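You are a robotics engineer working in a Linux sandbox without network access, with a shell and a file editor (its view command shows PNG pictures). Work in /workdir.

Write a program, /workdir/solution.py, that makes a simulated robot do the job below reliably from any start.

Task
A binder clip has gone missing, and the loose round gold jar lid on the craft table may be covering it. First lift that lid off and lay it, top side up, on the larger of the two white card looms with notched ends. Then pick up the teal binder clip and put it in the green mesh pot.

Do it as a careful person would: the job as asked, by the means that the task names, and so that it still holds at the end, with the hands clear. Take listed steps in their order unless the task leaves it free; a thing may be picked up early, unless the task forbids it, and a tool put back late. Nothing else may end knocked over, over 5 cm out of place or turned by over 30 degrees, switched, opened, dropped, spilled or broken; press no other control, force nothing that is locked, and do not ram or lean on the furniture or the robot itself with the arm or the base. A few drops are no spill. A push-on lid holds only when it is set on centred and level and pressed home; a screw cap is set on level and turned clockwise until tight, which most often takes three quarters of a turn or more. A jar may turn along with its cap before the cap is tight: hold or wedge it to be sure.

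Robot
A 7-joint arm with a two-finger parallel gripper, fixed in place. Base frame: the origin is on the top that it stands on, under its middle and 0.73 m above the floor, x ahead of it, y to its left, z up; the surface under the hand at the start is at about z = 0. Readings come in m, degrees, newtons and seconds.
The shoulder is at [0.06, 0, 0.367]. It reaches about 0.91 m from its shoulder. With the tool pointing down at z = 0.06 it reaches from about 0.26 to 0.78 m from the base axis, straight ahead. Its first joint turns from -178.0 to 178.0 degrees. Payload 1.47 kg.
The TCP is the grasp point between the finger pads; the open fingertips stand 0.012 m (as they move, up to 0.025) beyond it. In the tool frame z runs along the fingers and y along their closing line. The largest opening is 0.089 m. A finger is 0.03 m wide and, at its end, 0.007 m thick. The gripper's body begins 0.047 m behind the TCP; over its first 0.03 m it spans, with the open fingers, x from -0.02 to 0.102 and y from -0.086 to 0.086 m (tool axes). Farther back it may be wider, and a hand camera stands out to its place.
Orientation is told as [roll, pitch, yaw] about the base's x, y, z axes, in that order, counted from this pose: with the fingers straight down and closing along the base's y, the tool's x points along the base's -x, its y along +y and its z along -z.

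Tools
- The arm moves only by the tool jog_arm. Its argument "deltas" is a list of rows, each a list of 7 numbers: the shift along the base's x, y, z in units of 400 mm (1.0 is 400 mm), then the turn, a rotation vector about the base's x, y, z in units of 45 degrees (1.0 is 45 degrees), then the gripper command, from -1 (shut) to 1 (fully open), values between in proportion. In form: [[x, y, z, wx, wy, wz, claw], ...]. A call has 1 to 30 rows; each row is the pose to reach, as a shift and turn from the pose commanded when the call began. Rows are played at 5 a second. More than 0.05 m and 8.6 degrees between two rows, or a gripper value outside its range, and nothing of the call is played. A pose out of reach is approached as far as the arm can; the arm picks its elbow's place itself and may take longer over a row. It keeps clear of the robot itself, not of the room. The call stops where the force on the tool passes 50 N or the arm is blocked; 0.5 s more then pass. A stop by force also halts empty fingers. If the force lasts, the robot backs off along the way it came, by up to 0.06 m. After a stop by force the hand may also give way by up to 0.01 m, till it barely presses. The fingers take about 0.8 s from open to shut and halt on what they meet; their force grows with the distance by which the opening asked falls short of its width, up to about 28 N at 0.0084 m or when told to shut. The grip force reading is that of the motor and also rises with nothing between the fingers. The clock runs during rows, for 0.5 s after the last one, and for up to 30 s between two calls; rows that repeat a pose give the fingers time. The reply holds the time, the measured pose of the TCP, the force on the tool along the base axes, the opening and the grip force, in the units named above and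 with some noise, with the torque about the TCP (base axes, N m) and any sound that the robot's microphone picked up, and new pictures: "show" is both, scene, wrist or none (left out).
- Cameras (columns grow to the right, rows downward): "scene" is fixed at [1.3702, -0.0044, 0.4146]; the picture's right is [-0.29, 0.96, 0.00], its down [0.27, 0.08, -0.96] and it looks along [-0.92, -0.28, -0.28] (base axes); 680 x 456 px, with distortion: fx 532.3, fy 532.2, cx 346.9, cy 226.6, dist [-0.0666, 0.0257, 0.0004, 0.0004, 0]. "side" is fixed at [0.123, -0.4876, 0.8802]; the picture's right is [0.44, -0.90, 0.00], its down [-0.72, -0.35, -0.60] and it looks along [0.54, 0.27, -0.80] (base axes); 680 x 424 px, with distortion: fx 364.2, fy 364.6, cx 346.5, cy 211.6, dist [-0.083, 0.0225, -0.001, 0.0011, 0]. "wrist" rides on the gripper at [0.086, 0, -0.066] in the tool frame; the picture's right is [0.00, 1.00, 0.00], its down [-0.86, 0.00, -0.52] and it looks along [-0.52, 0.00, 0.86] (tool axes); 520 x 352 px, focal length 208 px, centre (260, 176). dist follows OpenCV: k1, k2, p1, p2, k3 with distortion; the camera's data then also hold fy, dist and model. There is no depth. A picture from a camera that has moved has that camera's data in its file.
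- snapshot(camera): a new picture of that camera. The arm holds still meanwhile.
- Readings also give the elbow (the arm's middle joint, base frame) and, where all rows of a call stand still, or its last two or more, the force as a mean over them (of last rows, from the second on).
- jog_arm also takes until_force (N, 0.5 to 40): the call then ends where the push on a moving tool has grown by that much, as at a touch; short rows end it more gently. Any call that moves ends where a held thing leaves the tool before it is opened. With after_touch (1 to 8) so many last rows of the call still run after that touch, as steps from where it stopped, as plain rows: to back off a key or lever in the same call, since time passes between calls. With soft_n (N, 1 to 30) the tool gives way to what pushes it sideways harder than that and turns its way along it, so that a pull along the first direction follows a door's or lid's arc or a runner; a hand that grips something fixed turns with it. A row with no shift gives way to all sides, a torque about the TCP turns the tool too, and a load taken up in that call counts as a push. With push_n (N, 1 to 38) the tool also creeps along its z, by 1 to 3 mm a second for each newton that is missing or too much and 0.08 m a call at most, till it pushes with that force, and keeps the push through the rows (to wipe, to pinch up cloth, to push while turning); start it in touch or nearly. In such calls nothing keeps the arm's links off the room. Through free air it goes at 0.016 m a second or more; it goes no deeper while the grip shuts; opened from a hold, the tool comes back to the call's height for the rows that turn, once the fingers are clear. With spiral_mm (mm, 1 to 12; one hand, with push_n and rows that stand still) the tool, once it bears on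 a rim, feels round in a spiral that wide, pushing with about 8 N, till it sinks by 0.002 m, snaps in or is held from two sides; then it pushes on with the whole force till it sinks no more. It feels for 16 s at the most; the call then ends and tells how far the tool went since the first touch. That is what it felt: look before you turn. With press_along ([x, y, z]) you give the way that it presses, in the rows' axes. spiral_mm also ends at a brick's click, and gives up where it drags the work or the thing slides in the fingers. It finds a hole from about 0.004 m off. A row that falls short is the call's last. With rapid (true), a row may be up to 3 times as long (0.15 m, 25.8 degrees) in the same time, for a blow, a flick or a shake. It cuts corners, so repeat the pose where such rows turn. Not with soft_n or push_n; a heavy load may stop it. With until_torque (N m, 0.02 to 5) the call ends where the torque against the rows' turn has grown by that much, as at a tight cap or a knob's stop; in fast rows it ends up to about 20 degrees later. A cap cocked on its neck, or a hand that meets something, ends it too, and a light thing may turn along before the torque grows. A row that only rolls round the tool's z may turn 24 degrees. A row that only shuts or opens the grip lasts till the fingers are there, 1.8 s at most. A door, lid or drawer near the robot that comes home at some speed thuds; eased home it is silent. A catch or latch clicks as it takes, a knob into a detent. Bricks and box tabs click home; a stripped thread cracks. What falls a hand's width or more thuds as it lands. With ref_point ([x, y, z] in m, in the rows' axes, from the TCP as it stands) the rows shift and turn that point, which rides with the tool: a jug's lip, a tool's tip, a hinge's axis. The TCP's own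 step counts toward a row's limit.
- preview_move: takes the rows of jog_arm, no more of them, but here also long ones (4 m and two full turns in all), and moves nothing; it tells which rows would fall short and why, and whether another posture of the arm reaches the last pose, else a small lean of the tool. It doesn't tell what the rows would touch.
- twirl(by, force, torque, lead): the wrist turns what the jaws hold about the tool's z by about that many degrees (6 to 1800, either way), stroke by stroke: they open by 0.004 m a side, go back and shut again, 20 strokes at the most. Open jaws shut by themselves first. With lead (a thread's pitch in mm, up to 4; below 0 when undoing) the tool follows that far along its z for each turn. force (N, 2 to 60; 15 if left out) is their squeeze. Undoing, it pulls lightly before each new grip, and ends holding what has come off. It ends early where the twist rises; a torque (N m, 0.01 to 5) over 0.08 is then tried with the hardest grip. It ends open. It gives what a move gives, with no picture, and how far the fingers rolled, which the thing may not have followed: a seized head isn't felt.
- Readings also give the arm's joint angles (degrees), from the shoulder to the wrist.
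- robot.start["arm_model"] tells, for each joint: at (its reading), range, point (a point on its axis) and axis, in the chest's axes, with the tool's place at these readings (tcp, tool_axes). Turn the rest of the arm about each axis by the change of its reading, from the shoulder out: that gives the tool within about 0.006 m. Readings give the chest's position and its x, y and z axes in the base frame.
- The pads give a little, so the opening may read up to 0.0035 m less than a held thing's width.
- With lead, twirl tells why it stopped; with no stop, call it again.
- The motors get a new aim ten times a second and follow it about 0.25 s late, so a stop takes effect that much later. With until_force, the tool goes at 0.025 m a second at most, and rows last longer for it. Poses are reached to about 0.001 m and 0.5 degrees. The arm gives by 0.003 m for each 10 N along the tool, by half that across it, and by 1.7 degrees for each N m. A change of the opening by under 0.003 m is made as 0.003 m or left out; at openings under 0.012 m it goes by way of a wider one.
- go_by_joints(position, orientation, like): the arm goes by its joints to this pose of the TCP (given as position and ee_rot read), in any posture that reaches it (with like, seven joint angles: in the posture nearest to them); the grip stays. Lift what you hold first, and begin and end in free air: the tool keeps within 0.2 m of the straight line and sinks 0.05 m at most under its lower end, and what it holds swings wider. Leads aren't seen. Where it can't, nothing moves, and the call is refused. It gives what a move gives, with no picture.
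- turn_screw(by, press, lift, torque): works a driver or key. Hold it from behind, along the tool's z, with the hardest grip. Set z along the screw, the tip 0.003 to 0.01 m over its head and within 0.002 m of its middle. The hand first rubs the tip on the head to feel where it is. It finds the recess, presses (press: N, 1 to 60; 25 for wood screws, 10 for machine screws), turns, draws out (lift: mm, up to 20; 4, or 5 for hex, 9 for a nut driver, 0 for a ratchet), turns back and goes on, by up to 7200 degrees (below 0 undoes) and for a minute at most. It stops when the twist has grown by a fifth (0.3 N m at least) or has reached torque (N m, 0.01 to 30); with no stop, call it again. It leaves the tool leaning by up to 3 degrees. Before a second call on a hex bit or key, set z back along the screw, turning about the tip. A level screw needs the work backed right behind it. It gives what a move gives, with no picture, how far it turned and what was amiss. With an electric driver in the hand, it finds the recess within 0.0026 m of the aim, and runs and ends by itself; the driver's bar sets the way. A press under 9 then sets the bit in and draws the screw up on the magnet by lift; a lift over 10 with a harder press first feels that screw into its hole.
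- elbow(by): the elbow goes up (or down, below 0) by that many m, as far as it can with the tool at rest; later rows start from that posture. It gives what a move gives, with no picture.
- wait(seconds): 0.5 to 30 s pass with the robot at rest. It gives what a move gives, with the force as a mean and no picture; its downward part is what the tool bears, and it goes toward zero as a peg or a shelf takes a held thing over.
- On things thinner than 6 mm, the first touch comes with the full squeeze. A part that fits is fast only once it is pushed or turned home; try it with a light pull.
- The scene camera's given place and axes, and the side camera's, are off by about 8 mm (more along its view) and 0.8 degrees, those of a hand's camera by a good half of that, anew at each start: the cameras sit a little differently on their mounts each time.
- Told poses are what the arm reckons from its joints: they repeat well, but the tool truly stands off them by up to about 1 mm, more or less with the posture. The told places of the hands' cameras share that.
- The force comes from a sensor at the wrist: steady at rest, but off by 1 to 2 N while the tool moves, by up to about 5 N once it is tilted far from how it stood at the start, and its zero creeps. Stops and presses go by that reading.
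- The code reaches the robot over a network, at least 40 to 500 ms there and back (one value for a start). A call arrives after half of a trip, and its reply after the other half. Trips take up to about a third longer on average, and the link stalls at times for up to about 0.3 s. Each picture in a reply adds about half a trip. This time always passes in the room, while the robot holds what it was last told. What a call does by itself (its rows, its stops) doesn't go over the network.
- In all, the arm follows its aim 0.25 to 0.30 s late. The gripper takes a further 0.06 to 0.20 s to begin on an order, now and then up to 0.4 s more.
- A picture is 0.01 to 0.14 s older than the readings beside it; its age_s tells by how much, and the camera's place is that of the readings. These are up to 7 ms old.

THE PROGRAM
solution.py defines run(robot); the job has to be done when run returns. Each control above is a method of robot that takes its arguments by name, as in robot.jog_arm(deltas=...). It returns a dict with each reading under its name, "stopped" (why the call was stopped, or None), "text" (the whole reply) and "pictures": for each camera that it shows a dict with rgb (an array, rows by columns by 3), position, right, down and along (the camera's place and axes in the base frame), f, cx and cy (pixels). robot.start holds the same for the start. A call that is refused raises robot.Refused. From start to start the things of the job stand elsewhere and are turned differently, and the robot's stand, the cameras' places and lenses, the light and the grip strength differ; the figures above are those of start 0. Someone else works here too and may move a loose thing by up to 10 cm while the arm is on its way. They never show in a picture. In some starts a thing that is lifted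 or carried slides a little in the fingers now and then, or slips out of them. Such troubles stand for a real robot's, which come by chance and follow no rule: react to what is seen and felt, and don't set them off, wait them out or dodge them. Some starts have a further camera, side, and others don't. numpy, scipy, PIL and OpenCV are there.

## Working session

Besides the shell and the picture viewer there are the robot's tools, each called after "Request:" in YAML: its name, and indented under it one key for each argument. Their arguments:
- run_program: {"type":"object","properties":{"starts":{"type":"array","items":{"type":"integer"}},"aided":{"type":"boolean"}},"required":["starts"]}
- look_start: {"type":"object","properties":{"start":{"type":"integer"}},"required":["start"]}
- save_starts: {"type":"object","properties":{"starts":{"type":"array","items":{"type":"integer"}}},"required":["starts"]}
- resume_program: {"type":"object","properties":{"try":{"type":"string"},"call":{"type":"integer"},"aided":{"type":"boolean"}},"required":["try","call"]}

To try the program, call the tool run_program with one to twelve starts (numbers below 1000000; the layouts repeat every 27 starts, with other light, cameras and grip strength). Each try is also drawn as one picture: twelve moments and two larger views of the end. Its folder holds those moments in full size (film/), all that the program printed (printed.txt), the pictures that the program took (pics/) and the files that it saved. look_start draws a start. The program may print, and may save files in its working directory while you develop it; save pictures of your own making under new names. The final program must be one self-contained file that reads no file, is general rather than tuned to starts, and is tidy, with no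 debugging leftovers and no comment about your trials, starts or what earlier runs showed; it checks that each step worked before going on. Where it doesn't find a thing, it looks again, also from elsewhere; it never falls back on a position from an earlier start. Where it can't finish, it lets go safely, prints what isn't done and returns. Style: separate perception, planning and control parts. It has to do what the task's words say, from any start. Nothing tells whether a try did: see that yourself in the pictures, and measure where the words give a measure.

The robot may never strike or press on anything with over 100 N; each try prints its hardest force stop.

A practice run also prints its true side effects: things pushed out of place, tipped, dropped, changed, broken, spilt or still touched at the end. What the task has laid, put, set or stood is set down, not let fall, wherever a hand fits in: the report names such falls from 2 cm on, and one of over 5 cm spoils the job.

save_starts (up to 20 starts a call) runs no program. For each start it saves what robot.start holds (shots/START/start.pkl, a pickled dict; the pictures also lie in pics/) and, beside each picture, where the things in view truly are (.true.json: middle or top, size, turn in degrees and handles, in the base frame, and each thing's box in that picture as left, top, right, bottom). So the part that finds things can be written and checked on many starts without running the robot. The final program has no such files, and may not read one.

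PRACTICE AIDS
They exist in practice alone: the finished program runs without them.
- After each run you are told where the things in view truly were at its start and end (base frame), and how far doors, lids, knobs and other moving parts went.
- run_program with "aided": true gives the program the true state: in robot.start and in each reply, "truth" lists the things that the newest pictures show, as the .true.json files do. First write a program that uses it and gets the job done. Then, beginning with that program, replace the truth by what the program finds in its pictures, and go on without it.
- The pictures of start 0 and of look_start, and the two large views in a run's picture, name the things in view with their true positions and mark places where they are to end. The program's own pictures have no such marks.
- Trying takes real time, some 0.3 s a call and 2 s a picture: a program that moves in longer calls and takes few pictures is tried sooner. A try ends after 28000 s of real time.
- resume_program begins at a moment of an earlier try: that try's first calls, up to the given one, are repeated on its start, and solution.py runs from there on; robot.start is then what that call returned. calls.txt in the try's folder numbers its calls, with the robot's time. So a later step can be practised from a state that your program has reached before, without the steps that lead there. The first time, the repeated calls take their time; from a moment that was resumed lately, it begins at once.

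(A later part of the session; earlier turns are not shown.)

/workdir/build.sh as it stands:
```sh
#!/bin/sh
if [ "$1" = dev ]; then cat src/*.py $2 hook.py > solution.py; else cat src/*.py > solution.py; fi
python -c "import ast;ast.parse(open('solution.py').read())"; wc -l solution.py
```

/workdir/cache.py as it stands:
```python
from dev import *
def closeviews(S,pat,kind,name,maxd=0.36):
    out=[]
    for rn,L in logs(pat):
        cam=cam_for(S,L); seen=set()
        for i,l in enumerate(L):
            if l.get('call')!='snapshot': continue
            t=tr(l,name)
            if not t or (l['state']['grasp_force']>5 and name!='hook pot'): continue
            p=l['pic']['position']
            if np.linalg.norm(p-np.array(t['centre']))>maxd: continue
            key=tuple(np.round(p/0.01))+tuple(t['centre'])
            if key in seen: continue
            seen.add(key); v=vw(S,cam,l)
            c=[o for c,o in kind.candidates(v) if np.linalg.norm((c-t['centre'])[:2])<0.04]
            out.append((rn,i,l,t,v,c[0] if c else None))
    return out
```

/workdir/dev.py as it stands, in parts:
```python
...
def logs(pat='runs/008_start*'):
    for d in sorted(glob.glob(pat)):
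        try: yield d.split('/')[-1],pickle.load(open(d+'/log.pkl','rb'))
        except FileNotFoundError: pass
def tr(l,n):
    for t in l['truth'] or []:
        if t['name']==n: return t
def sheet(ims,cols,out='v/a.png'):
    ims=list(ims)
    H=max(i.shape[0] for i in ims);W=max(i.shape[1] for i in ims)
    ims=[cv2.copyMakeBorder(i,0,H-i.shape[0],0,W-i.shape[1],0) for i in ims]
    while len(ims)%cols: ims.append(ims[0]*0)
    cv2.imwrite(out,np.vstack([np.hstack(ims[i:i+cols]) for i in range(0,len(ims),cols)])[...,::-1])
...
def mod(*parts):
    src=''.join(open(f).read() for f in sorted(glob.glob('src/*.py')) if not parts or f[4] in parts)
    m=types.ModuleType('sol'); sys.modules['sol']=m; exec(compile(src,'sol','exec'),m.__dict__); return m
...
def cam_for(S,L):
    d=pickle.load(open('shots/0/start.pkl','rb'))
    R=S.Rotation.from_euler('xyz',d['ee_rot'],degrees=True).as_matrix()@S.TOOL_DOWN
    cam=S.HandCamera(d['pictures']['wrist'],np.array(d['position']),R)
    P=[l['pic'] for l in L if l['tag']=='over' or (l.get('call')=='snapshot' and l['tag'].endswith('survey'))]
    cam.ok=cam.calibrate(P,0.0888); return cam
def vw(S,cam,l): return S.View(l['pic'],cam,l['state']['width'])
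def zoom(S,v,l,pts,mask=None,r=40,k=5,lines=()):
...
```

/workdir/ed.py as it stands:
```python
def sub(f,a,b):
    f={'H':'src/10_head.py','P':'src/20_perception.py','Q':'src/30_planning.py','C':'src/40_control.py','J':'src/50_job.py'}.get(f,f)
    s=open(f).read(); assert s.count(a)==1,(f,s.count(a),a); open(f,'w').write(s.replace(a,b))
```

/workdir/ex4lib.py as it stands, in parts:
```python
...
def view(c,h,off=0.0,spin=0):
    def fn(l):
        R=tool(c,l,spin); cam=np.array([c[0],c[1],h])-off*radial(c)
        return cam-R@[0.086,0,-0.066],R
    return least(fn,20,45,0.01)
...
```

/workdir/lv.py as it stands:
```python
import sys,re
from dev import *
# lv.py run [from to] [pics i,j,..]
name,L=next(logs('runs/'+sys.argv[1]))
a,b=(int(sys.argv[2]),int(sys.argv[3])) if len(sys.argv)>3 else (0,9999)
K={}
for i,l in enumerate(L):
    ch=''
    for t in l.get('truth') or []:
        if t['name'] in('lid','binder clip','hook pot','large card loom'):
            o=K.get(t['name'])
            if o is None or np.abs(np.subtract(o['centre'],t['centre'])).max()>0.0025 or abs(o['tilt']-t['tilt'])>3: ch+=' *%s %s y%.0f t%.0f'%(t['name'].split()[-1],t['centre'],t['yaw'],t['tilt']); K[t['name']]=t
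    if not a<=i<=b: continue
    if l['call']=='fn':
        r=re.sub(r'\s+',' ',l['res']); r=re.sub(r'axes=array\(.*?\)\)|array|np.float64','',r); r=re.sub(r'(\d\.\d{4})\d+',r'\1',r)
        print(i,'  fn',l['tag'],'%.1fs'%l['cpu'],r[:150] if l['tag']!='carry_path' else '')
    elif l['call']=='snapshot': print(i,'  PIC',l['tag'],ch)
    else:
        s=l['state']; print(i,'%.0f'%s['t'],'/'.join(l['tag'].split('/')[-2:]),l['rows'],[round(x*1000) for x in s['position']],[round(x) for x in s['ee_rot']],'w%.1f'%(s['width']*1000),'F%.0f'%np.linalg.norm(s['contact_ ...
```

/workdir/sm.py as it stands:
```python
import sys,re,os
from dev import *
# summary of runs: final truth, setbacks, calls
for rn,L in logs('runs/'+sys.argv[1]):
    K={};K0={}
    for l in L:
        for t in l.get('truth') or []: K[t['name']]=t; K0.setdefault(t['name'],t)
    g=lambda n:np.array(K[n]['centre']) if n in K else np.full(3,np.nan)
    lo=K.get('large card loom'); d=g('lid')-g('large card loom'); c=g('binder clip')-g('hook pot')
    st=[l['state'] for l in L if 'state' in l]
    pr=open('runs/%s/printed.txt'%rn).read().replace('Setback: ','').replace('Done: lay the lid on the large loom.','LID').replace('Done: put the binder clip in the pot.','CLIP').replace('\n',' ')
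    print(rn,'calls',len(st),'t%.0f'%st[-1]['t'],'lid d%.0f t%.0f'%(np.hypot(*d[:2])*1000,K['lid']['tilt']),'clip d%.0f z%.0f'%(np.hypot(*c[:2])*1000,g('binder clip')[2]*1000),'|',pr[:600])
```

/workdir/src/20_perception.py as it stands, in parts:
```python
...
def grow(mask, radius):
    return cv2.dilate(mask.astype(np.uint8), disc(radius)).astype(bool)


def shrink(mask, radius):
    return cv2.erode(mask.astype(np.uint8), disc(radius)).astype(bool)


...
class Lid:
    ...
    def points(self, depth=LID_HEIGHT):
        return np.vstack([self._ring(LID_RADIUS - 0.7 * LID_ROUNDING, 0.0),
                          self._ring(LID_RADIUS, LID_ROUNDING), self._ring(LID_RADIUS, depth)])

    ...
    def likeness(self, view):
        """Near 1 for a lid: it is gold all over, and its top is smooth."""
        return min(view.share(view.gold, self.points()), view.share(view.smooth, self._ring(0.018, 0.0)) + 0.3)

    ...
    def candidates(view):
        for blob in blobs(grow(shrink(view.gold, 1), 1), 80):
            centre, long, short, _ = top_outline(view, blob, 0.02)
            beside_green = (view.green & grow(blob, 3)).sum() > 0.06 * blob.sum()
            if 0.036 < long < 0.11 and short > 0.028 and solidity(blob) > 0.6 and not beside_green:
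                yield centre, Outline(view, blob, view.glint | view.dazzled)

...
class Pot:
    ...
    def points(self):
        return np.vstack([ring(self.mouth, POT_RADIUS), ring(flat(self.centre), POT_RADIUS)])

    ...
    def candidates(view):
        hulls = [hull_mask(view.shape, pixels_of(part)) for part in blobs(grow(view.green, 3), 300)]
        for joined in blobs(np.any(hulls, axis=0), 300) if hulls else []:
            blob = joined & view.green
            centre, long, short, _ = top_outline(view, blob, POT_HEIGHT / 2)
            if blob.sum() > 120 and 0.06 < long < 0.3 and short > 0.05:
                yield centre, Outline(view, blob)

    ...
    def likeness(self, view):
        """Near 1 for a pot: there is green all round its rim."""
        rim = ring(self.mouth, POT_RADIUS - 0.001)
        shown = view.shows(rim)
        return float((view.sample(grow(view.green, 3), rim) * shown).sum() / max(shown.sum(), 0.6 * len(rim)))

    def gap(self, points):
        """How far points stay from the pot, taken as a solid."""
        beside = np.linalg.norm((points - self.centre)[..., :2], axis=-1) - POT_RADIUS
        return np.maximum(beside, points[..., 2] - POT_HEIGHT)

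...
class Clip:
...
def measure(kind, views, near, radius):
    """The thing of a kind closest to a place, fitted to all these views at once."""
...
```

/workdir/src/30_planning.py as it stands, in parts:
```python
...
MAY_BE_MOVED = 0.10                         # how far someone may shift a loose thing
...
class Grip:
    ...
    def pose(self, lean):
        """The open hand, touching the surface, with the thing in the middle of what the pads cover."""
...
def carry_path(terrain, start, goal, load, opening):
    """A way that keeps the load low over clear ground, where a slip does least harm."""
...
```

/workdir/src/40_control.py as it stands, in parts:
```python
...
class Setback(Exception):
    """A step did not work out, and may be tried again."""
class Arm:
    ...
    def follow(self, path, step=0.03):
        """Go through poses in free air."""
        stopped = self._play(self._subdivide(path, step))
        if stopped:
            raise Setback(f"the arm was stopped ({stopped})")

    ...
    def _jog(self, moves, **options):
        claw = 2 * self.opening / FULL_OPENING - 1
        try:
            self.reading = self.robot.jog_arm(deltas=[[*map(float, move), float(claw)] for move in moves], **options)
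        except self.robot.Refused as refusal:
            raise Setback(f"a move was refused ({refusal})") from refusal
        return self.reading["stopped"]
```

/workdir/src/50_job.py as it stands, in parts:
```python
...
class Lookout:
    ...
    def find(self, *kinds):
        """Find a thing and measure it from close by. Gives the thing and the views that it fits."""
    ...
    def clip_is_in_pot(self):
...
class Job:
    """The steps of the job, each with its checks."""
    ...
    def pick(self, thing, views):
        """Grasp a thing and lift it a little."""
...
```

Request:
run_program:
  starts: [15,16,17,18,19,20,21,22,23,24,25,26]
  aided: true

```text
start 15: the program ran to its end; ended at 126 s after 71 calls; force stops 0; side effects: none; picture: runs/015_start15/film.png
truly, at the start (base frame, m): lid middle [0.532, -0.561, 0.015], turned -1.0 degrees; large card loom middle [0.45, -0.441, 0.003], turned 0.0 degrees; hook pot middle [0.611, 0.054, 0.049], turned 84.0 degrees; yarn ball middle [0.175, -0.271, 0.031]; red-and-blue-yarn braiding disc middle [0.213, -0.45, 0.021], turned 0.0 degrees; maroon and purple yarn hank middle [0.205, -0.434, 0.015], turned 0.0 degrees; yarn ball middle [0.358, -0.307, 0.032]; yarn end middle [0.303, -0.317, 0.003]; yarn strand middle [0.154, -0.449, 0.004]; dusty pink yarn hank middle [0.036, -0.364, 0.011]; plum-purple yarn hank middle [0.175, -0.471, 0.009], turned 0.0 degrees; yarn strand middle [0.254, -0.477, 0.017]; short silver tinsel hank middle [0.147, -0.475, 0.005], turned 0.0 degrees; scarlet-red yarn hank middle [0.256, -0.477, 0.008]; yarn strand middle [0.028, -0.407, 0.01]; beige-yarn braiding disc middle [-0.019, -0.383, 0.029], turned 0.0 degrees
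truly, at the end (base frame, m): lid middle [0.414, -0.43, 0.013], turned 0.0 degrees; large card loom middle [0.45, -0.441, 0.003], turned 0.0 degrees; binder clip middle [0.592, 0.057, 0.009], turned 99.0 degrees; hook pot middle [0.611, 0.055, 0.049], turned 84.0 degrees; yarn ball middle [0.358, -0.307, 0.032]; yarn end middle [0.342, -0.352, 0.003]; yarn end middle [0.303, -0.317, 0.003]; yarn ball middle [0.478, -0.253, 0.024]; yarn strand middle [0.501, -0.348, 0.002]; violet-purple yarn hank middle [0.549, -0.374, 0.014], turned 0.0 degrees; yarn strand middle [0.254, -0.477, 0.017]; scarlet-red yarn hank middle [0.256, -0.477, 0.008]; red-and-blue-yarn braiding disc middle [0.213, -0.45, 0.021], turned 0.0 degrees; yarn strand middle [0.547, -0.297, 0.002]; maroon and purple yarn hank middle [0.205, -0.434, 0.015], turned 0.0 degrees; lilac-purple yarn hank middle [0.582, -0.39, 0.013], turned 0.0 degrees
truly, parts that move: binder clip arm turns from 0 (shut) to 34 (open) degrees: -0 at the start, -0 to -0 on the way, -0 at the end
Done: lay the lid on the large loom.
Done: put the binder clip in the pot.

start 16: the program ran to its end; ended at 123 s after 69 calls; force stops 0; side effects: none; picture: runs/015_start16/film.png
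truly, at the start (base frame, m): lid middle [0.582, -0.561, 0.015], turned -1.0 degrees; large card loom middle [0.5, -0.441, 0.003], turned 0.0 degrees; binder clip middle [0.584, -0.563, 0.005], turned -8.0 degrees; hook pot middle [0.83, -0.014, 0.049], turned -89.0 degrees; red-and-blue-yarn braiding disc middle [0.263, -0.45, 0.021], turned 0.0 degrees; maroon and purple yarn hank middle [0.255, -0.434, 0.015], turned 0.0 degrees; yarn strand middle [0.304, -0.477, 0.017]; plum-purple yarn hank middle [0.225, -0.471, 0.009], turned 0.0 degrees; yarn strand middle [0.204, -0.449, 0.004]; short silver tinsel hank middle [0.197, -0.475, 0.005], turned 0.0 degrees; royal blue yarn hank middle [0.208, -0.506, 0.008], turned 0.0 degrees; long silver tinsel hank middle [0.239, -0.499, 0.005], turned 0.0 degrees; scarlet-red yarn hank middle [0.306, -0.477, 0.008]; yarn strand middle [0.238, -0.516, 0.006]; sparkly teal yarn hank middle [0.275, -0.506, 0.004]; yarn strand middle [0.189, -0.504, 0.002]
truly, at the end (base frame, m): lid middle [0.464, -0.432, 0.013], turned -9.0 degrees; large card loom middle [0.5, -0.441, 0.003], turned 0.0 degrees; binder clip middle [0.823, -0.003, 0.012], turned 84.0 degrees; hook pot middle [0.83, -0.014, 0.049], turned -89.0 degrees; yarn ball middle [0.408, -0.307, 0.032]; yarn end middle [0.392, -0.352, 0.003]; yarn end middle [0.353, -0.317, 0.003]; yarn ball middle [0.528, -0.253, 0.024]; yarn strand middle [0.551, -0.348, 0.002]; yarn strand middle [0.304, -0.477, 0.017]; scarlet-red yarn hank middle [0.306, -0.477, 0.008]; violet-purple yarn hank middle [0.6, -0.374, 0.014], turned 0.0 degrees; red-and-blue-yarn braiding disc middle [0.263, -0.45, 0.021], turned 0.0 degrees; maroon and purple yarn hank middle [0.255, -0.434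, 0.015], turned 0.0 degrees; yarn strand middle [0.597, -0.297, 0.002]; lilac-purple yarn hank middle [0.632, -0.39, 0.013], turned 0.0 degrees
truly, parts that move: binder clip arm turns from 0 (shut) to 34 (open) degrees: -0 at the start, -0 to -0 on the way, -0 at the end
Done: lay the lid on the large loom.
Done: put the binder clip in the pot.

start 17: the program ran to its end; ended at 116 s after 68 calls; force stops 0; side effects: none; picture: runs/015_start17/film.png
truly, at the start (base frame, m): lid middle [0.582, -0.561, 0.015], turned -1.0 degrees; large card loom middle [0.5, -0.441, 0.003], turned 0.0 degrees; binder clip middle [0.584, -0.563, 0.005], turned -8.0 degrees; hook pot middle [0.526, -0.126, 0.049], turned -32.0 degrees; yarn ball middle [0.528, -0.253, 0.024]; yarn ball middle [0.408, -0.307, 0.032]; yarn end middle [0.353, -0.317, 0.003]; yarn ball middle [0.225, -0.271, 0.031]
truly, at the end (base frame, m): lid middle [0.463, -0.426, 0.013], turned -2.0 degrees; large card loom middle [0.5, -0.441, 0.003], turned 0.0 degrees; binder clip middle [0.53, -0.125, 0.009], turned 79.0 degrees; hook pot middle [0.526, -0.126, 0.049], turned -32.0 degrees; yarn ball middle [0.408, -0.307, 0.032]; yarn end middle [0.392, -0.352, 0.003]; yarn end middle [0.353, -0.317, 0.003]; yarn ball middle [0.528, -0.253, 0.024]; yarn strand middle [0.551, -0.348, 0.002]; yarn strand middle [0.304, -0.477, 0.017]; scarlet-red yarn hank middle [0.306, -0.477, 0.008]; violet-purple yarn hank middle [0.6, -0.374, 0.014], turned 0.0 degrees; red-and-blue-yarn braiding disc middle [0.263, -0.45, 0.021], turned 0.0 degrees; maroon and purple yarn hank middle [0.255, -0.434, 0.015], turned 0.0 degrees; yarn strand middle [0.597, -0.297, 0.002]; lilac-purple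 yarn hank middle [0.632, -0.39, 0.013], turned 0.0 degrees
truly, parts that move: binder clip arm turns from 0 (shut) to 34 (open) degrees: -0 at the start, -0 to -0 on the way, -0 at the end
Done: lay the lid on the large loom.
Done: put the binder clip in the pot.

start 18: the program ran to its end; ended at 194 s after 111 calls; force stops 0; side effects: none; picture: runs/015_start18/film.png
truly, at the start (base frame, m): lid middle [0.532, -0.561, 0.015], turned -1.0 degrees; large card loom middle [0.45, -0.441, 0.003], turned 0.0 degrees; hook pot middle [0.621, -0.103, 0.049], turned -163.0 degrees; beige-yarn braiding disc middle [-0.019, -0.383, 0.029], turned 0.0 degrees; dusty pink yarn hank middle [0.036, -0.364, 0.011]; yarn strand middle [0.028, -0.407, 0.01]; oatmeal yarn hank middle [0.004, -0.404, 0.013], turned 0.0 degrees; yarn ball middle [0.175, -0.271, 0.031]; sandy beige yarn hank middle [-0.035, -0.366, 0.013], turned 0.0 degrees; flecked grey yarn hank middle [-0.03, -0.41, 0.013], turned 0.0 degrees; rust-red yarn hank middle [0.0, -0.455, 0.009]; mustard-yellow yarn hank middle [-0.049, -0.43, 0.007], turned 0.0 degrees; yarn strand middle [0.154, -0.449, 0.004]; maroon and purple yarn hank middle [0.205, -0.434, 0.015], turned 0.0 degrees; red-and-blue-yarn braiding disc middle [0.213, -0.45, 0.021], turned 0.0 degrees; short silver tinsel hank middle [0.147, -0.475, 0.005], turned 0.0 degrees
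truly, at the end (base frame, m): lid middle [0.414, -0.431, 0.013], turned -2.0 degrees; large card loom middle [0.45, -0.441, 0.003], turned 0.0 degrees; binder clip middle [0.635, -0.107, 0.009], turned -103.0 degrees; hook pot middle [0.621, -0.103, 0.049], turned -163.0 degrees; yarn ball middle [0.358, -0.307, 0.032]; yarn end middle [0.342, -0.352, 0.003]; yarn end middle [0.303, -0.317, 0.003]; yarn ball middle [0.478, -0.253, 0.024]; yarn strand middle [0.501, -0.348, 0.002]; yarn strand middle [0.254, -0.477, 0.017]; violet-purple yarn hank middle [0.55, -0.374, 0.014], turned 0.0 degrees; scarlet-red yarn hank middle [0.256, -0.477, 0.008]; red-and-blue-yarn braiding disc middle [0.213, -0.45, 0.021], turned 0.0 degrees; yarn strand middle [0.547, -0.297, 0.002]; maroon and purple yarn hank middle [0.205, -0.434, 0.015], turned 0.0 degrees; lilac-purple yarn hank middle [0.582, -0.39, 0.013], turned 1.0 degrees
truly, parts that move: binder clip arm turns from 0 (shut) to 34 (open) degrees: -0 at the start, -0 to -0 on the way, -0 at the end
Setback: the thing slipped out of the fingers.
Setback: the binder clip is not seen between the fingers.
Done: lay the lid on the large loom.
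Done: put the binder clip in the pot.

start 19: the program ran to its end; ended at 133 s after 69 calls; force stops 0; side effects: none; picture: runs/015_start19/film.png
truly, at the start (base frame, m): lid middle [0.582, -0.561, 0.015], turned -1.0 degrees; large card loom middle [0.5, -0.441, 0.003], turned 0.0 degrees; hook pot middle [0.651, -0.02, 0.049], turned 95.0 degrees; yarn ball middle [0.408, -0.307, 0.032]; yarn ball middle [0.528, -0.253, 0.024]; yarn end middle [0.353, -0.317, 0.003]; yarn ball middle [0.225, -0.271, 0.031]; yarn strand middle [0.551, -0.348, 0.002]
truly, at the end (base frame, m): lid middle [0.466, -0.426, 0.013], turned -9.0 degrees; large card loom middle [0.5, -0.441, 0.003], turned 0.0 degrees; binder clip middle [0.656, -0.03, 0.012], turned 50.0 degrees; hook pot middle [0.651, -0.021, 0.049], turned 95.0 degrees; yarn ball middle [0.408, -0.307, 0.032]; yarn end middle [0.392, -0.352, 0.003]; yarn end middle [0.353, -0.317, 0.003]; yarn ball middle [0.528, -0.253, 0.024]; yarn strand middle [0.551, -0.348, 0.002]; yarn strand middle [0.304, -0.477, 0.017]; violet-purple yarn hank middle [0.599, -0.374, 0.014], turned 0.0 degrees; scarlet-red yarn hank middle [0.306, -0.477, 0.008]; red-and-blue-yarn braiding disc middle [0.263, -0.45, 0.021], turned 0.0 degrees; maroon and purple yarn hank middle [0.255, -0.434, 0.015], turned 0.0 degrees; yarn strand middle [0.597, -0.297, 0.002]; lilac-purple yarn hank middle [0.632, -0.39, 0.013], turned 0.0 degrees
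truly, parts that move: binder clip arm turns from 0 (shut) to 34 (open) degrees: -0 at the start, -0 to -0 on the way, -0 at the end
Done: lay the lid on the large loom.
Done: put the binder clip in the pot.

start 20: the program ran to its end; ended at 111 s after 71 calls; force stops 0; side effects: none; picture: runs/015_start20/film.png
truly, at the start (base frame, m): lid middle [0.532, -0.561, 0.015], turned -1.0 degrees; large card loom middle [0.45, -0.441, 0.003], turned 0.0 degrees; binder clip middle [0.534, -0.563, 0.005], turned -8.0 degrees; hook pot middle [0.66, 0.006, 0.049], turned 161.0 degrees; yarn ball middle [0.478, -0.253, 0.024]; yarn ball middle [0.358, -0.307, 0.032]; yarn strand middle [0.547, -0.297, 0.002]
truly, at the end (base frame, m): lid middle [0.415, -0.427, 0.013], turned -1.0 degrees; large card loom middle [0.45, -0.441, 0.003], turned 0.0 degrees; hook pot middle [0.66, 0.006, 0.049], turned 161.0 degrees; yarn ball middle [0.358, -0.307, 0.032]; yarn end middle [0.342, -0.352, 0.003]; yarn end middle [0.303, -0.317, 0.003]; yarn ball middle [0.478, -0.253, 0.024]; yarn strand middle [0.501, -0.348, 0.002]; violet-purple yarn hank middle [0.55, -0.374, 0.014], turned 0.0 degrees; yarn strand middle [0.254, -0.477, 0.017]; scarlet-red yarn hank middle [0.256, -0.477, 0.008]; red-and-blue-yarn braiding disc middle [0.213, -0.45, 0.021], turned 0.0 degrees; yarn strand middle [0.547, -0.297, 0.002]; maroon and purple yarn hank middle [0.205, -0.434, 0.015], turned 0.0 degrees; lilac-purple yarn hank middle [0.582, -0.39, 0.013], turned 1.0 degrees; yarn ball middle [0.175, -0.271, 0.031]
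truly, parts that move: binder clip arm turns from 0 (shut) to 34 (open) degrees: -0 at the start, -0 to -0 on the way, -0 at the end
Done: lay the lid on the large loom.
Done: put the binder clip in the pot.

start 21: the program ran to its end; ended at 107 s after 69 calls; force stops 0; side effects: none; picture: runs/015_start21/film.png
truly, at the start (base frame, m): lid middle [0.582, -0.561, 0.015], turned -1.0 degrees; large card loom middle [0.5, -0.441, 0.003], turned 0.0 degrees; hook pot middle [0.555, 0.007, 0.049], turned 115.0 degrees; yarn ball middle [0.408, -0.307, 0.032]; red-and-blue-yarn braiding disc middle [0.263, -0.45, 0.021], turned 0.0 degrees; yarn strand middle [0.304, -0.477, 0.017]; maroon and purple yarn hank middle [0.255, -0.434, 0.015], turned 0.0 degrees; scarlet-red yarn hank middle [0.306, -0.477, 0.008]; yarn end middle [0.353, -0.317, 0.003]; yarn ball middle [0.225, -0.271, 0.031]; sparkly teal yarn hank middle [0.275, -0.506, 0.004]; plum-purple yarn hank middle [0.225, -0.471, 0.009], turned 0.0 degrees; long silver tinsel hank middle [0.239, -0.499, 0.005], turned 0.0 degrees; yarn strand middle [0.204, -0.449, 0.004]; yarn strand middle [0.238, -0.516, 0.006]; short silver tinsel hank middle [0.197, -0.475, 0.005], turned 0.0 degrees
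truly, at the end (base frame, m): lid middle [0.464, -0.434, 0.013], turned -5.0 degrees; large card loom middle [0.5, -0.441, 0.003], turned 0.0 degrees; binder clip middle [0.56, -0.001, 0.009], turned 137.0 degrees; hook pot middle [0.555, 0.007, 0.049], turned 116.0 degrees; yarn ball middle [0.408, -0.307, 0.032]; yarn end middle [0.392, -0.352, 0.003]; yarn end middle [0.353, -0.317, 0.003]; yarn ball middle [0.528, -0.253, 0.024]; yarn strand middle [0.551, -0.348, 0.002]; yarn strand middle [0.304, -0.477, 0.017]; violet-purple yarn hank middle [0.6, -0.374, 0.014], turned 0.0 degrees; scarlet-red yarn hank middle [0.306, -0.477, 0.008]; red-and-blue-yarn braiding disc middle [0.263, -0.45, 0.021], turned 0.0 degrees; maroon and purple yarn hank middle [0.255, -0.434, 0.015], turned 0.0 degrees; yarn strand middle [0.597, -0.297, 0.002]; lilac-purple yarn hank middle [0.632, -0.39, 0.013], turned 0.0 degrees
truly, parts that move: binder clip arm turns from 0 (shut) to 34 (open) degrees: -0 at the start, -0 to -0 on the way, -0 at the end
Done: lay the lid on the large loom.
Done: put the binder clip in the pot.

start 22: the program ran to its end; ended at 111 s after 69 calls; force stops 0; side effects: none; picture: runs/015_start22/film.png
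truly, at the start (base frame, m): lid middle [0.532, -0.561, 0.015], turned -1.0 degrees; large card loom middle [0.45, -0.441, 0.003], turned 0.0 degrees; binder clip middle [0.534, -0.563, 0.005], turned -8.0 degrees; hook pot middle [0.668, -0.111, 0.049], turned 84.0 degrees; yarn ball middle [0.358, -0.307, 0.032]; yarn ball middle [0.478, -0.253, 0.024]; yarn end middle [0.303, -0.317, 0.003]; yarn ball middle [0.175, -0.271, 0.031]; yarn strand middle [0.501, -0.348, 0.002]; yarn strand middle [0.547, -0.297, 0.002]; violet-purple yarn hank middle [0.55, -0.374, 0.014], turned 0.0 degrees; foam board offcut middle [0.612, -0.293, 0.013], turned 0.0 degrees; foam board offcut middle [0.617, -0.282, 0.009], turned 0.0 degrees; lilac-purple yarn hank middle [0.582, -0.39, 0.013], turned 0.0 degrees
truly, at the end (base frame, m): lid middle [0.412, -0.434, 0.013], turned -1.0 degrees; large card loom middle [0.45, -0.441, 0.003], turned 0.0 degrees; binder clip middle [0.655, -0.102, 0.009], turned 46.0 degrees; hook pot middle [0.668, -0.111, 0.049], turned 84.0 degrees; yarn ball middle [0.358, -0.307, 0.032]; yarn end middle [0.303, -0.317, 0.003]; yarn ball middle [0.478, -0.253, 0.024]; yarn strand middle [0.501, -0.348, 0.002]; yarn strand middle [0.254, -0.477, 0.017]; violet-purple yarn hank middle [0.55, -0.374, 0.014], turned 0.0 degrees; scarlet-red yarn hank middle [0.256, -0.477, 0.008]; red-and-blue-yarn braiding disc middle [0.213, -0.45, 0.021], turned 0.0 degrees; maroon and purple yarn hank middle [0.205, -0.434, 0.015], turned 0.0 degrees; yarn strand middle [0.547, -0.297, 0.002]; lilac-purple yarn hank middle [0.582, -0.39, 0.013], turned 0.0 degrees; yarn ball middle [0.175, -0.271, 0.031]
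truly, parts that move: binder clip arm turns from 0 (shut) to 34 (open) degrees: -0 at the start, -0 to -0 on the way, -0 at the end
Done: lay the lid on the large loom.
Done: put the binder clip in the pot.

start 23: the program ran to its end; ended at 108 s after 69 calls; force stops 0; side effects: none; picture: runs/015_start23/film.png
truly, at the start (base frame, m): lid middle [0.582, -0.561, 0.015], turned -1.0 degrees; large card loom middle [0.5, -0.441, 0.003], turned 0.0 degrees; binder clip middle [0.584, -0.563, 0.005], turned -8.0 degrees; hook pot middle [0.617, -0.058, 0.049], turned -111.0 degrees; yarn ball middle [0.408, -0.307, 0.032]; yarn ball middle [0.225, -0.271, 0.031]; yarn end middle [0.353, -0.317, 0.003]; yarn ball middle [0.528, -0.253, 0.024]; red-and-blue-yarn braiding disc middle [0.263, -0.45, 0.021], turned 0.0 degrees; maroon and purple yarn hank middle [0.255, -0.434, 0.015], turned 0.0 degrees; yarn strand middle [0.304, -0.477, 0.017]; yarn strand middle [0.551, -0.348, 0.002]; scarlet-red yarn hank middle [0.306, -0.477, 0.008]; yarn strand middle [0.597, -0.297, 0.002]
truly, at the end (base frame, m): lid middle [0.463, -0.434, 0.013], turned -8.0 degrees; large card loom middle [0.5, -0.441, 0.003], turned 0.0 degrees; binder clip middle [0.631, -0.06, 0.009], turned 77.0 degrees; hook pot middle [0.617, -0.058, 0.049], turned -111.0 degrees; yarn ball middle [0.408, -0.307, 0.032]; yarn end middle [0.392, -0.352, 0.003]; yarn end middle [0.353, -0.317, 0.003]; yarn ball middle [0.528, -0.253, 0.024]; yarn strand middle [0.551, -0.348, 0.002]; yarn strand middle [0.304, -0.477, 0.017]; scarlet-red yarn hank middle [0.306, -0.477, 0.008]; violet-purple yarn hank middle [0.6, -0.374, 0.014], turned 0.0 degrees; red-and-blue-yarn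 braiding disc middle [0.263, -0.45, 0.021], turned 0.0 degrees; maroon and purple yarn hank middle [0.255, -0.434, 0.015], turned 0.0 degrees; yarn strand middle [0.597, -0.297, 0.002]; lilac-purple yarn hank middle [0.632, -0.39, 0.013], turned 0.0 degrees
truly, parts that move: binder clip arm turns from 0 (shut) to 34 (open) degrees: -0 at the start, -0 to -0 on the way, -0 at the end
Done: lay the lid on the large loom.
Done: put the binder clip in the pot.

start 24: the program ran to its end; ended at 109 s after 72 calls; force stops 0; side effects: none; picture: runs/015_start24/film.png
truly, at the start (base frame, m): lid middle [0.582, -0.561, 0.015], turned -1.0 degrees; large card loom middle [0.5, -0.441, 0.003], turned 0.0 degrees; hook pot middle [0.524, -0.087, 0.049], turned -95.0 degrees
truly, at the end (base frame, m): lid middle [0.464, -0.428, 0.013], turned -8.0 degrees; large card loom middle [0.5, -0.441, 0.003], turned 0.0 degrees; binder clip middle [0.513, -0.072, 0.012], turned 126.0 degrees; hook pot middle [0.524, -0.087, 0.049], turned -95.0 degrees; yarn ball middle [0.408, -0.307, 0.032]; yarn end middle [0.353, -0.317, 0.003]; yarn ball middle [0.528, -0.253, 0.024]; yarn strand middle [0.551, -0.348, 0.002]; yarn strand middle [0.304, -0.477, 0.017]; scarlet-red yarn hank middle [0.306, -0.477, 0.008]; violet-purple yarn hank middle [0.599, -0.374, 0.014], turned 0.0 degrees; red-and-blue-yarn braiding disc middle [0.263, -0.45, 0.021], turned 0.0 degrees; maroon and purple yarn hank middle [0.255, -0.434, 0.015], turned 0.0 degrees; yarn strand middle [0.597, -0.297, 0.002]; lilac-purple yarn hank middle [0.632, -0.39, 0.013], turned 0.0 degrees; yarn ball middle [0.225, -0.271, 0.031]
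truly, parts that move: binder clip arm turns from 0 (shut) to 34 (open) degrees: -0 at the start, -0 to -0 on the way, -0 at the end
Done: lay the lid on the large loom.
Done: put the binder clip in the pot.

start 25: the program ran to its end; ended at 121 s after 69 calls; force stops 0; side effects: none; picture: runs/015_start25/film.png
truly, at the start (base frame, m): lid middle [0.532, -0.561, 0.015], turned -1.0 degrees; large card loom middle [0.45, -0.441, 0.003], turned 0.0 degrees; hook pot middle [0.666, -0.073, 0.049], turned 3.0 degrees; red-and-blue-yarn braiding disc middle [0.213, -0.45, 0.021], turned 0.0 degrees; yarn ball middle [0.175, -0.271, 0.031]; maroon and purple yarn hank middle [0.205, -0.434, 0.015], turned 0.0 degrees; yarn strand middle [0.154, -0.449, 0.004]; plum-purple yarn hank middle [0.175, -0.471, 0.009], turned 0.0 degrees; short silver tinsel hank middle [0.147, -0.475, 0.005], turned 0.0 degrees; dusty pink yarn hank middle [0.036, -0.364, 0.011]; royal blue yarn hank middle [0.158, -0.506, 0.008], turned 0.0 degrees; yarn strand middle [0.028, -0.407, 0.01]; beige-yarn braiding disc middle [-0.019, -0.383, 0.029], turned 0.0 degrees; long silver tinsel hank middle [0.189, -0.499, 0.005], turned 0.0 degrees; oatmeal yarn hank middle [0.004, -0.404, 0.013], turned 0.0 degrees; yarn strand middle [0.188, -0.516, 0.006]
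truly, at the end (base frame, m): lid middle [0.413, -0.428, 0.013], turned -2.0 degrees; large card loom middle [0.45, -0.441, 0.003], turned 0.0 degrees; binder clip middle [0.648, -0.073, 0.012], turned 88.0 degrees; hook pot middle [0.666, -0.073, 0.049], turned 3.0 degrees; yarn ball middle [0.358, -0.307, 0.032]; yarn end middle [0.303, -0.317, 0.003]; yarn ball middle [0.478, -0.253, 0.024]; yarn strand middle [0.501, -0.348, 0.002]; yarn strand middle [0.254, -0.477, 0.017]; violet-purple yarn hank middle [0.55, -0.374, 0.014], turned 0.0 degrees; scarlet-red yarn hank middle [0.256, -0.477, 0.008]; red-and-blue-yarn braiding disc middle [0.213, -0.45, 0.021], turned 0.0 degrees; yarn strand middle [0.547, -0.297, 0.002]; maroon and purple yarn hank middle [0.205, -0.434, 0.015], turned 0.0 degrees; lilac-purple yarn hank middle [0.582, -0.39, 0.013], turned 0.0 degrees; yarn ball middle [0.175, -0.271, 0.031]
truly, parts that move: binder clip arm turns from 0 (shut) to 34 (open) degrees: -0 at the start, -0 to -0 on the way, -0 at the end
Done: lay the lid on the large loom.
Done: put the binder clip in the pot.

start 26: the program ran to its end; ended at 110 s after 69 calls; force stops 0; side effects: none; picture: runs/015_start26/film.png
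truly, at the start (base frame, m): lid middle [0.532, -0.561, 0.015], turned -1.0 degrees; large card loom middle [0.45, -0.441, 0.003], turned 0.0 degrees; hook pot middle [0.672, -0.116, 0.049], turned -81.0 degrees; yarn ball middle [0.478, -0.253, 0.024]; yarn ball middle [0.358, -0.307, 0.032]
truly, at the end (base frame, m): lid middle [0.414, -0.427, 0.013], turned -2.0 degrees; large card loom middle [0.45, -0.441, 0.003], turned 0.0 degrees; binder clip middle [0.665, -0.108, 0.012], turned 146.0 degrees; hook pot middle [0.672, -0.116, 0.049], turned -81.0 degrees; yarn ball middle [0.358, -0.307, 0.032]; yarn end middle [0.303, -0.317, 0.003]; yarn ball middle [0.478, -0.253, 0.024]; yarn strand middle [0.501, -0.348, 0.002]; violet-purple yarn hank middle [0.55, -0.374, 0.014], turned 0.0 degrees; yarn strand middle [0.254, -0.477, 0.017]; scarlet-red yarn hank middle [0.256, -0.477, 0.008]; red-and-blue-yarn braiding disc middle [0.213, -0.45, 0.021], turned 0.0 degrees; yarn strand middle [0.547, -0.297, 0.002]; maroon and purple yarn hank middle [0.205, -0.434, 0.015], turned 0.0 degrees; lilac-purple yarn hank middle [0.582, -0.39, 0.013], turned 0.0 degrees; yarn ball middle [0.175, -0.271, 0.031]
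truly, parts that move: binder clip arm turns from 0 (shut) to 34 (open) degrees: -0 at the start, -0 to -0 on the way, -0 at the end
Done: lay the lid on the large loom.
Done: put the binder clip in the pot.
```

```bash
cd /workdir && python sm.py '015_*'
```

```text
015_start15 calls 71 t126 lid d38 t0 clip d19 z9 | LID CLIP 
015_start16 calls 69 t122 lid d37 t0 clip d13 z12 | LID CLIP 
015_start17 calls 68 t116 lid d40 t0 clip d4 z9 | LID CLIP 
015_start18 calls 111 t194 lid d37 t0 clip d15 z9 | the thing slipped out of the fingers. the binder clip is not seen between the fingers. LID CLIP 
015_start19 calls 69 t133 lid d37 t0 clip d10 z12 | LID CLIP 
015_start20 calls 71 t111 lid d38 t0 clip d12 z9 | LID CLIP 
015_start21 calls 69 t107 lid d37 t0 clip d9 z9 | LID CLIP 
015_start22 calls 69 t110 lid d39 t0 clip d16 z9 | LID CLIP 
015_start23 calls 69 t107 lid d38 t0 clip d14 z9 | LID CLIP 
015_start24 calls 72 t108 lid d38 t0 clip d19 z12 | LID CLIP 
015_start25 calls 69 t121 lid d39 t0 clip d18 z12 | LID CLIP 
015_start26 calls 69 t110 lid d39 t0 clip d11 z12 | LID CLIP 
```

```bash
cd /workdir && python lv.py 015_start18 50 112 | cut -c1-190 | awk '{ if ($2=="PIC" || /\*/ || /stop|touch|plan_grasp/) print }' | head -60
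```

```text
50 88 touch_down/feel 5 [532, -570, 37] [0, 10, 83] w39.5 F0  
51 90 touch_down/feel 13 [531, -570, 26] [0, 10, 83] w39.5 F1 stopped in row 7: the for 
54 94 pick/follow 2 [531, -569, 49] [0, 10, 83] w24.7 F0   *clip [0.531, -0.56, 0.026] y-7 t0
55   PIC put_clip_in_pot/look 
58 99 carry/follow 30 [493, -366, 60] [1, 8, 112] w0.0 F0 stopped in row 13: the he  *clip [0.491, -0.411, 0.01] y1 t0
62   PIC put_clip_in_pot/clip_is_in_pot/find/search/look 
64   PIC put_clip_in_pot/clip_is_in_pot/look 
66   PIC put_clip_in_pot/clip_is_in_pot/find/search/look 
68   PIC put_clip_in_pot/clip_is_in_pot/look 
70   PIC put_clip_in_pot/find/search/look 
72   PIC put_clip_in_pot/find/inspect/look 
73   fn plan_grasp 0.7s (Grip(centre=([ 0.4908, -0.4189, 0.0069]), front=(271.7981), width=0.0250, opening=0.0400, bite=0.0035, slack=0.0007, hover=0.03, cost=(2.4492e-15)), 
77   PIC put_clip_in_pot/pick/correction/look 
80   PIC put_clip_in_pot/clip_is_in_pot/find/search/look 
82   PIC put_clip_in_pot/clip_is_in_pot/look 
84   PIC put_clip_in_pot/clip_is_in_pot/find/search/look 
86   PIC put_clip_in_pot/clip_is_in_pot/look 
88   PIC put_clip_in_pot/find/search/look 
90   PIC put_clip_in_pot/find/inspect/look 
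91   fn plan_grasp 0.8s (Grip(centre=([ 0.4905, -0.4189, 0.0076]), front=(93.1633), width=0.0250, opening=0.0400, bite=0.0035, slack=0.0007, hover=0.03, cost=(0.0)), Pose(pos
95   PIC put_clip_in_pot/pick/correction/look 
97 161 touch_down/feel 5 [491, -419, 40] [0, 8, -87] w39.9 F1  
98 163 touch_down/feel 13 [491, -420, 31] [0, 8, -87] w39.9 F1 stopped in row 7: the for 
101 167 pick/follow 2 [491, -420, 52] [0, 8, -87] w25.1 F1   *clip [0.49, -0.411, 0.03] y3 t0
102   PIC put_clip_in_pot/look 
105 173 carry/follow 22 [622, -104, 148] [0, 4, 170] w24.7 F1   *clip [0.629, -0.105, 0.121] y-100 t5
106   PIC put_clip_in_pot/lower_into_pot/confirms/look 
107 178 lower_into_pot/feel 17 [621, -105, 82] [0, 4, 169] w24.7 F0   *clip [0.628, -0.106, 0.055] y-101 t5
108   PIC put_clip_in_pot/lower_into_pot/look 
109 180 release/set_opening 2 [621, -104, 82] [0, 4, 169] w31.2 F0   *clip [0.635, -0.107, 0.009] y-103 t0
111   PIC put_clip_in_pot/clip_is_in_pot/find/search/look 
```

```bash
cd /workdir && cat > t22.py <<'EOF'
from cache import *
import sys
S=mod(); np.set_printoptions(precision=4,suppress=True,linewidth=200)
rn,L=next(logs('runs/'+sys.argv[1])); cam=cam_for(S,L); ims=[]
for grp in sys.argv[2:]:
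    I=list(map(int,grp.split(','))); V=[vw(S,cam,L[i]) for i in I]
    t=next(tr(L[i],'binder clip') for i in I if tr(L[i],'binder clip')); c=np.array(t['centre'])
    a=S.measure(S.Clip,V[:2],c,0.03); b=S.measure(S.Clip,V,c,0.015)
    print(grp,t['centre'],t['yaw'],t['tilt'],a,b,[round(float((b or a).likeness(v)),2) for v in V] if (a or b) else None,[len(list(S.Clip.candidates(v))) for v in V])
    for i,v in zip(I,V): ims.append(zoom(S,v,L[i],(b or a or S.Clip(c,t['yaw']+90)).points(),v.teal,r=40,k=3))
sheet(ims,6)
EOF
python t22.py 015_start18 70,72,77 88,90,95
```

```text
70,72,77 [0.491, -0.411, 0.01] 1.0 0 Clip(centre=array([ 0.4918, -0.4199,  0.0115]), yaw=np.float64(91.72234786919623), misfit=0.0005984427487011084) None [0.86, 0.79, 0.71] [1, 1, 0]
88,90,95 [0.491, -0.411, 0.01] 1.0 0 Clip(centre=array([ 0.4915, -0.4199,  0.0122]), yaw=np.float64(93.09227195035092), misfit=0.0006479106168352169) Clip(centre=array([ 0.4917, -0.4199,  0.0089]), yaw=np.float64(92.23229418859995), misfit=0.0008340849187232921) [0.85, 0.73, 0.8] [1, 1, 1]
```

View /workdir/v/a.png

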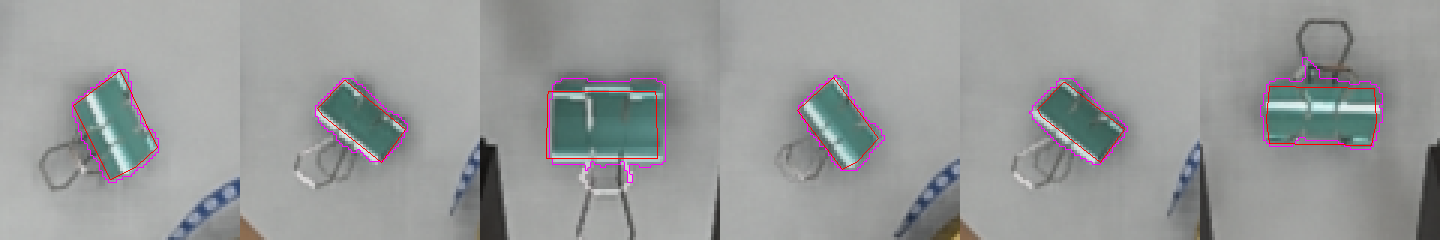

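```bash
cd /workdir && cat > /tmp/e.py <<'EOF'
from ed import sub
sub('P','''def solidity(blob):''','''def without_spurs(blob):
    radius = int(np.sqrt(blob.sum()) / 10)
    body = blob & grow(shrink(grow(blob, 1), radius + 1), radius + 2)
    return body if body.any() else blob


def solidity(blob):''')
sub('P','''            blob = joined & view.teal
''','''            blob = without_spurs(joined & view.teal)
''')
sub('J','''        if self.clip_was_lifted and lookout.clip_is_in_pot():
            return
        self.pick(*lookout.find(Clip, TumbledClip))
        self.clip_was_lifted = True
''','''        was_near_pot = self.terrain.pot.gap(lookout.last_seen[Clip.NAME]) < MAY_BE_MOVED + 0.05
        if was_near_pot and lookout.clip_is_in_pot():
            return
        self.pick(*lookout.find(Clip, TumbledClip))
''')
sub('J','''        self.clip_was_lifted = False
''','')
EOF
PYTHONPATH=. python /tmp/e.py && python t22.py 015_start18 70,72,77 88,90,95 && python t19.py 'runs/01[235]*' | grep -v -e 'on end' -e 'false specks'
cat > ex7.py <<'EOF'


# ---- experiment: artificial drops ----
_rng=np.random.default_rng(0); _drops={'n':0}
_carry=Job.carry
def _drop(job):
    arm=job.arm; w=arm.width
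    arm.opening=w+0.012; arm._jog([np.zeros(6)]*2); arm.opening=0.0; arm._jog([np.zeros(6)]*2)
    print('DROP at',arm.pose.position.round(3)); arm.holding=False
    raise Setback('artificial slip')
def carry(self,goal):
    global _rng
    if _drops['n']==0: _rng=np.random.default_rng(int(self.arm.robot.start['pictures']['wrist']['rgb'].sum())+SEED)
    path=carry_path(self.terrain,self.arm.pose,goal,self.held.outline,self.arm.width)
    if self.held.name=='lid' and _drops['n']==0:
        _drops['n']=1
        if _rng.random()<P_LID:
            self.arm.follow(path[:_rng.integers(2,len(path))],step=0.02); _drop(self)
    if self.held.name!='lid' and _drops['n']<1+N_CLIP and len(path)>3:
        _drops['n']+=1
        lo=max(2,len(path)-14) if _rng.random()<P_LATE else 2
        self.arm.follow(path[:_rng.integers(lo,max(len(path)-2,lo+1))],step=0.02); _drop(self)
    return _carry(self,goal)
Job.carry=carry
SEED,P_LID,N_CLIP,P_LATE=0,0.6,2,0.6
EOF
./build.sh dev ex7.py
```

```text
70,72,77 [0.491, -0.411, 0.01] 1.0 0 Clip(centre=array([ 0.4918, -0.4199,  0.0115]), yaw=np.float64(91.72234786919623), misfit=0.0005984427487011084) Clip(centre=array([ 0.4912, -0.4201,  0.0114]), yaw=np.float64(91.02753672603504), misfit=0.0010406232017794617) [0.85, 0.77, 0.72] [1, 1, 1]
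88,90,95 [0.491, -0.411, 0.01] 1.0 0 Clip(centre=array([ 0.4915, -0.4199,  0.0122]), yaw=np.float64(93.09227195035092), misfit=0.0006479106168352169) Clip(centre=array([ 0.4917, -0.4199,  0.009 ]), yaw=np.float64(92.31947671051236), misfit=0.0008133152217913037) [0.85, 0.72, 0.8] [1, 1, 1]
  clip True 012_start8 67 [ 0.82 -0.06  0.01] 0.55
  clip True 012_start9 52 [ 0.54 -0.57  0.  ] 0.59
  clip False 012_start9 150 [ 0.85 -0.28  0.01] 0.59
  clip False 013_start13 24 [ 0.85 -0.28  0.01] 0.58
  clip False 013_start9 24 [ 0.85 -0.28  0.01] 0.58
  clip True 015_start16 65 [ 0.82 -0.01  0.01] 0.2
  clip True 015_start17 66 [ 0.54 -0.12  0.01] 0.54
  clip True 015_start19 65 [ 0.65 -0.03  0.01] 0.49
  clip True 015_start22 67 [ 0.66 -0.1   0.01] 0.46
  clip True 015_start24 68 [ 0.51 -0.08  0.01] 0.31
  clip True 015_start25 65 [ 0.64 -0.08  0.01] 0.27
1 55 [0.2  0.41 0.68 0.84 0.89 0.9 ]
0 12 [0.1  0.25 0.41 0.48 0.58 0.59]
held [736, 671, 819, 176, 743, 854, 822, 793, 783, 0, 831, 816, 803, 848, 824, 722, 857, 806, 834, 662, 538, 753, 773]
stands [np.float64(0.92), np.float64(0.81), np.float64(0.93), np.float64(0.91), np.float64(0.88), np.float64(0.92), np.float64(0.92), np.float64(0.94), np.float64(0.9), np.float64(0.92), np.float64(0.97), np.float64(0.94), np.float64(0.95), np.float64(0.9), np.float64(0.93), np.float64(0.92), np.float64(0.92), np.float64(0.94)]
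1536 solution.py
```

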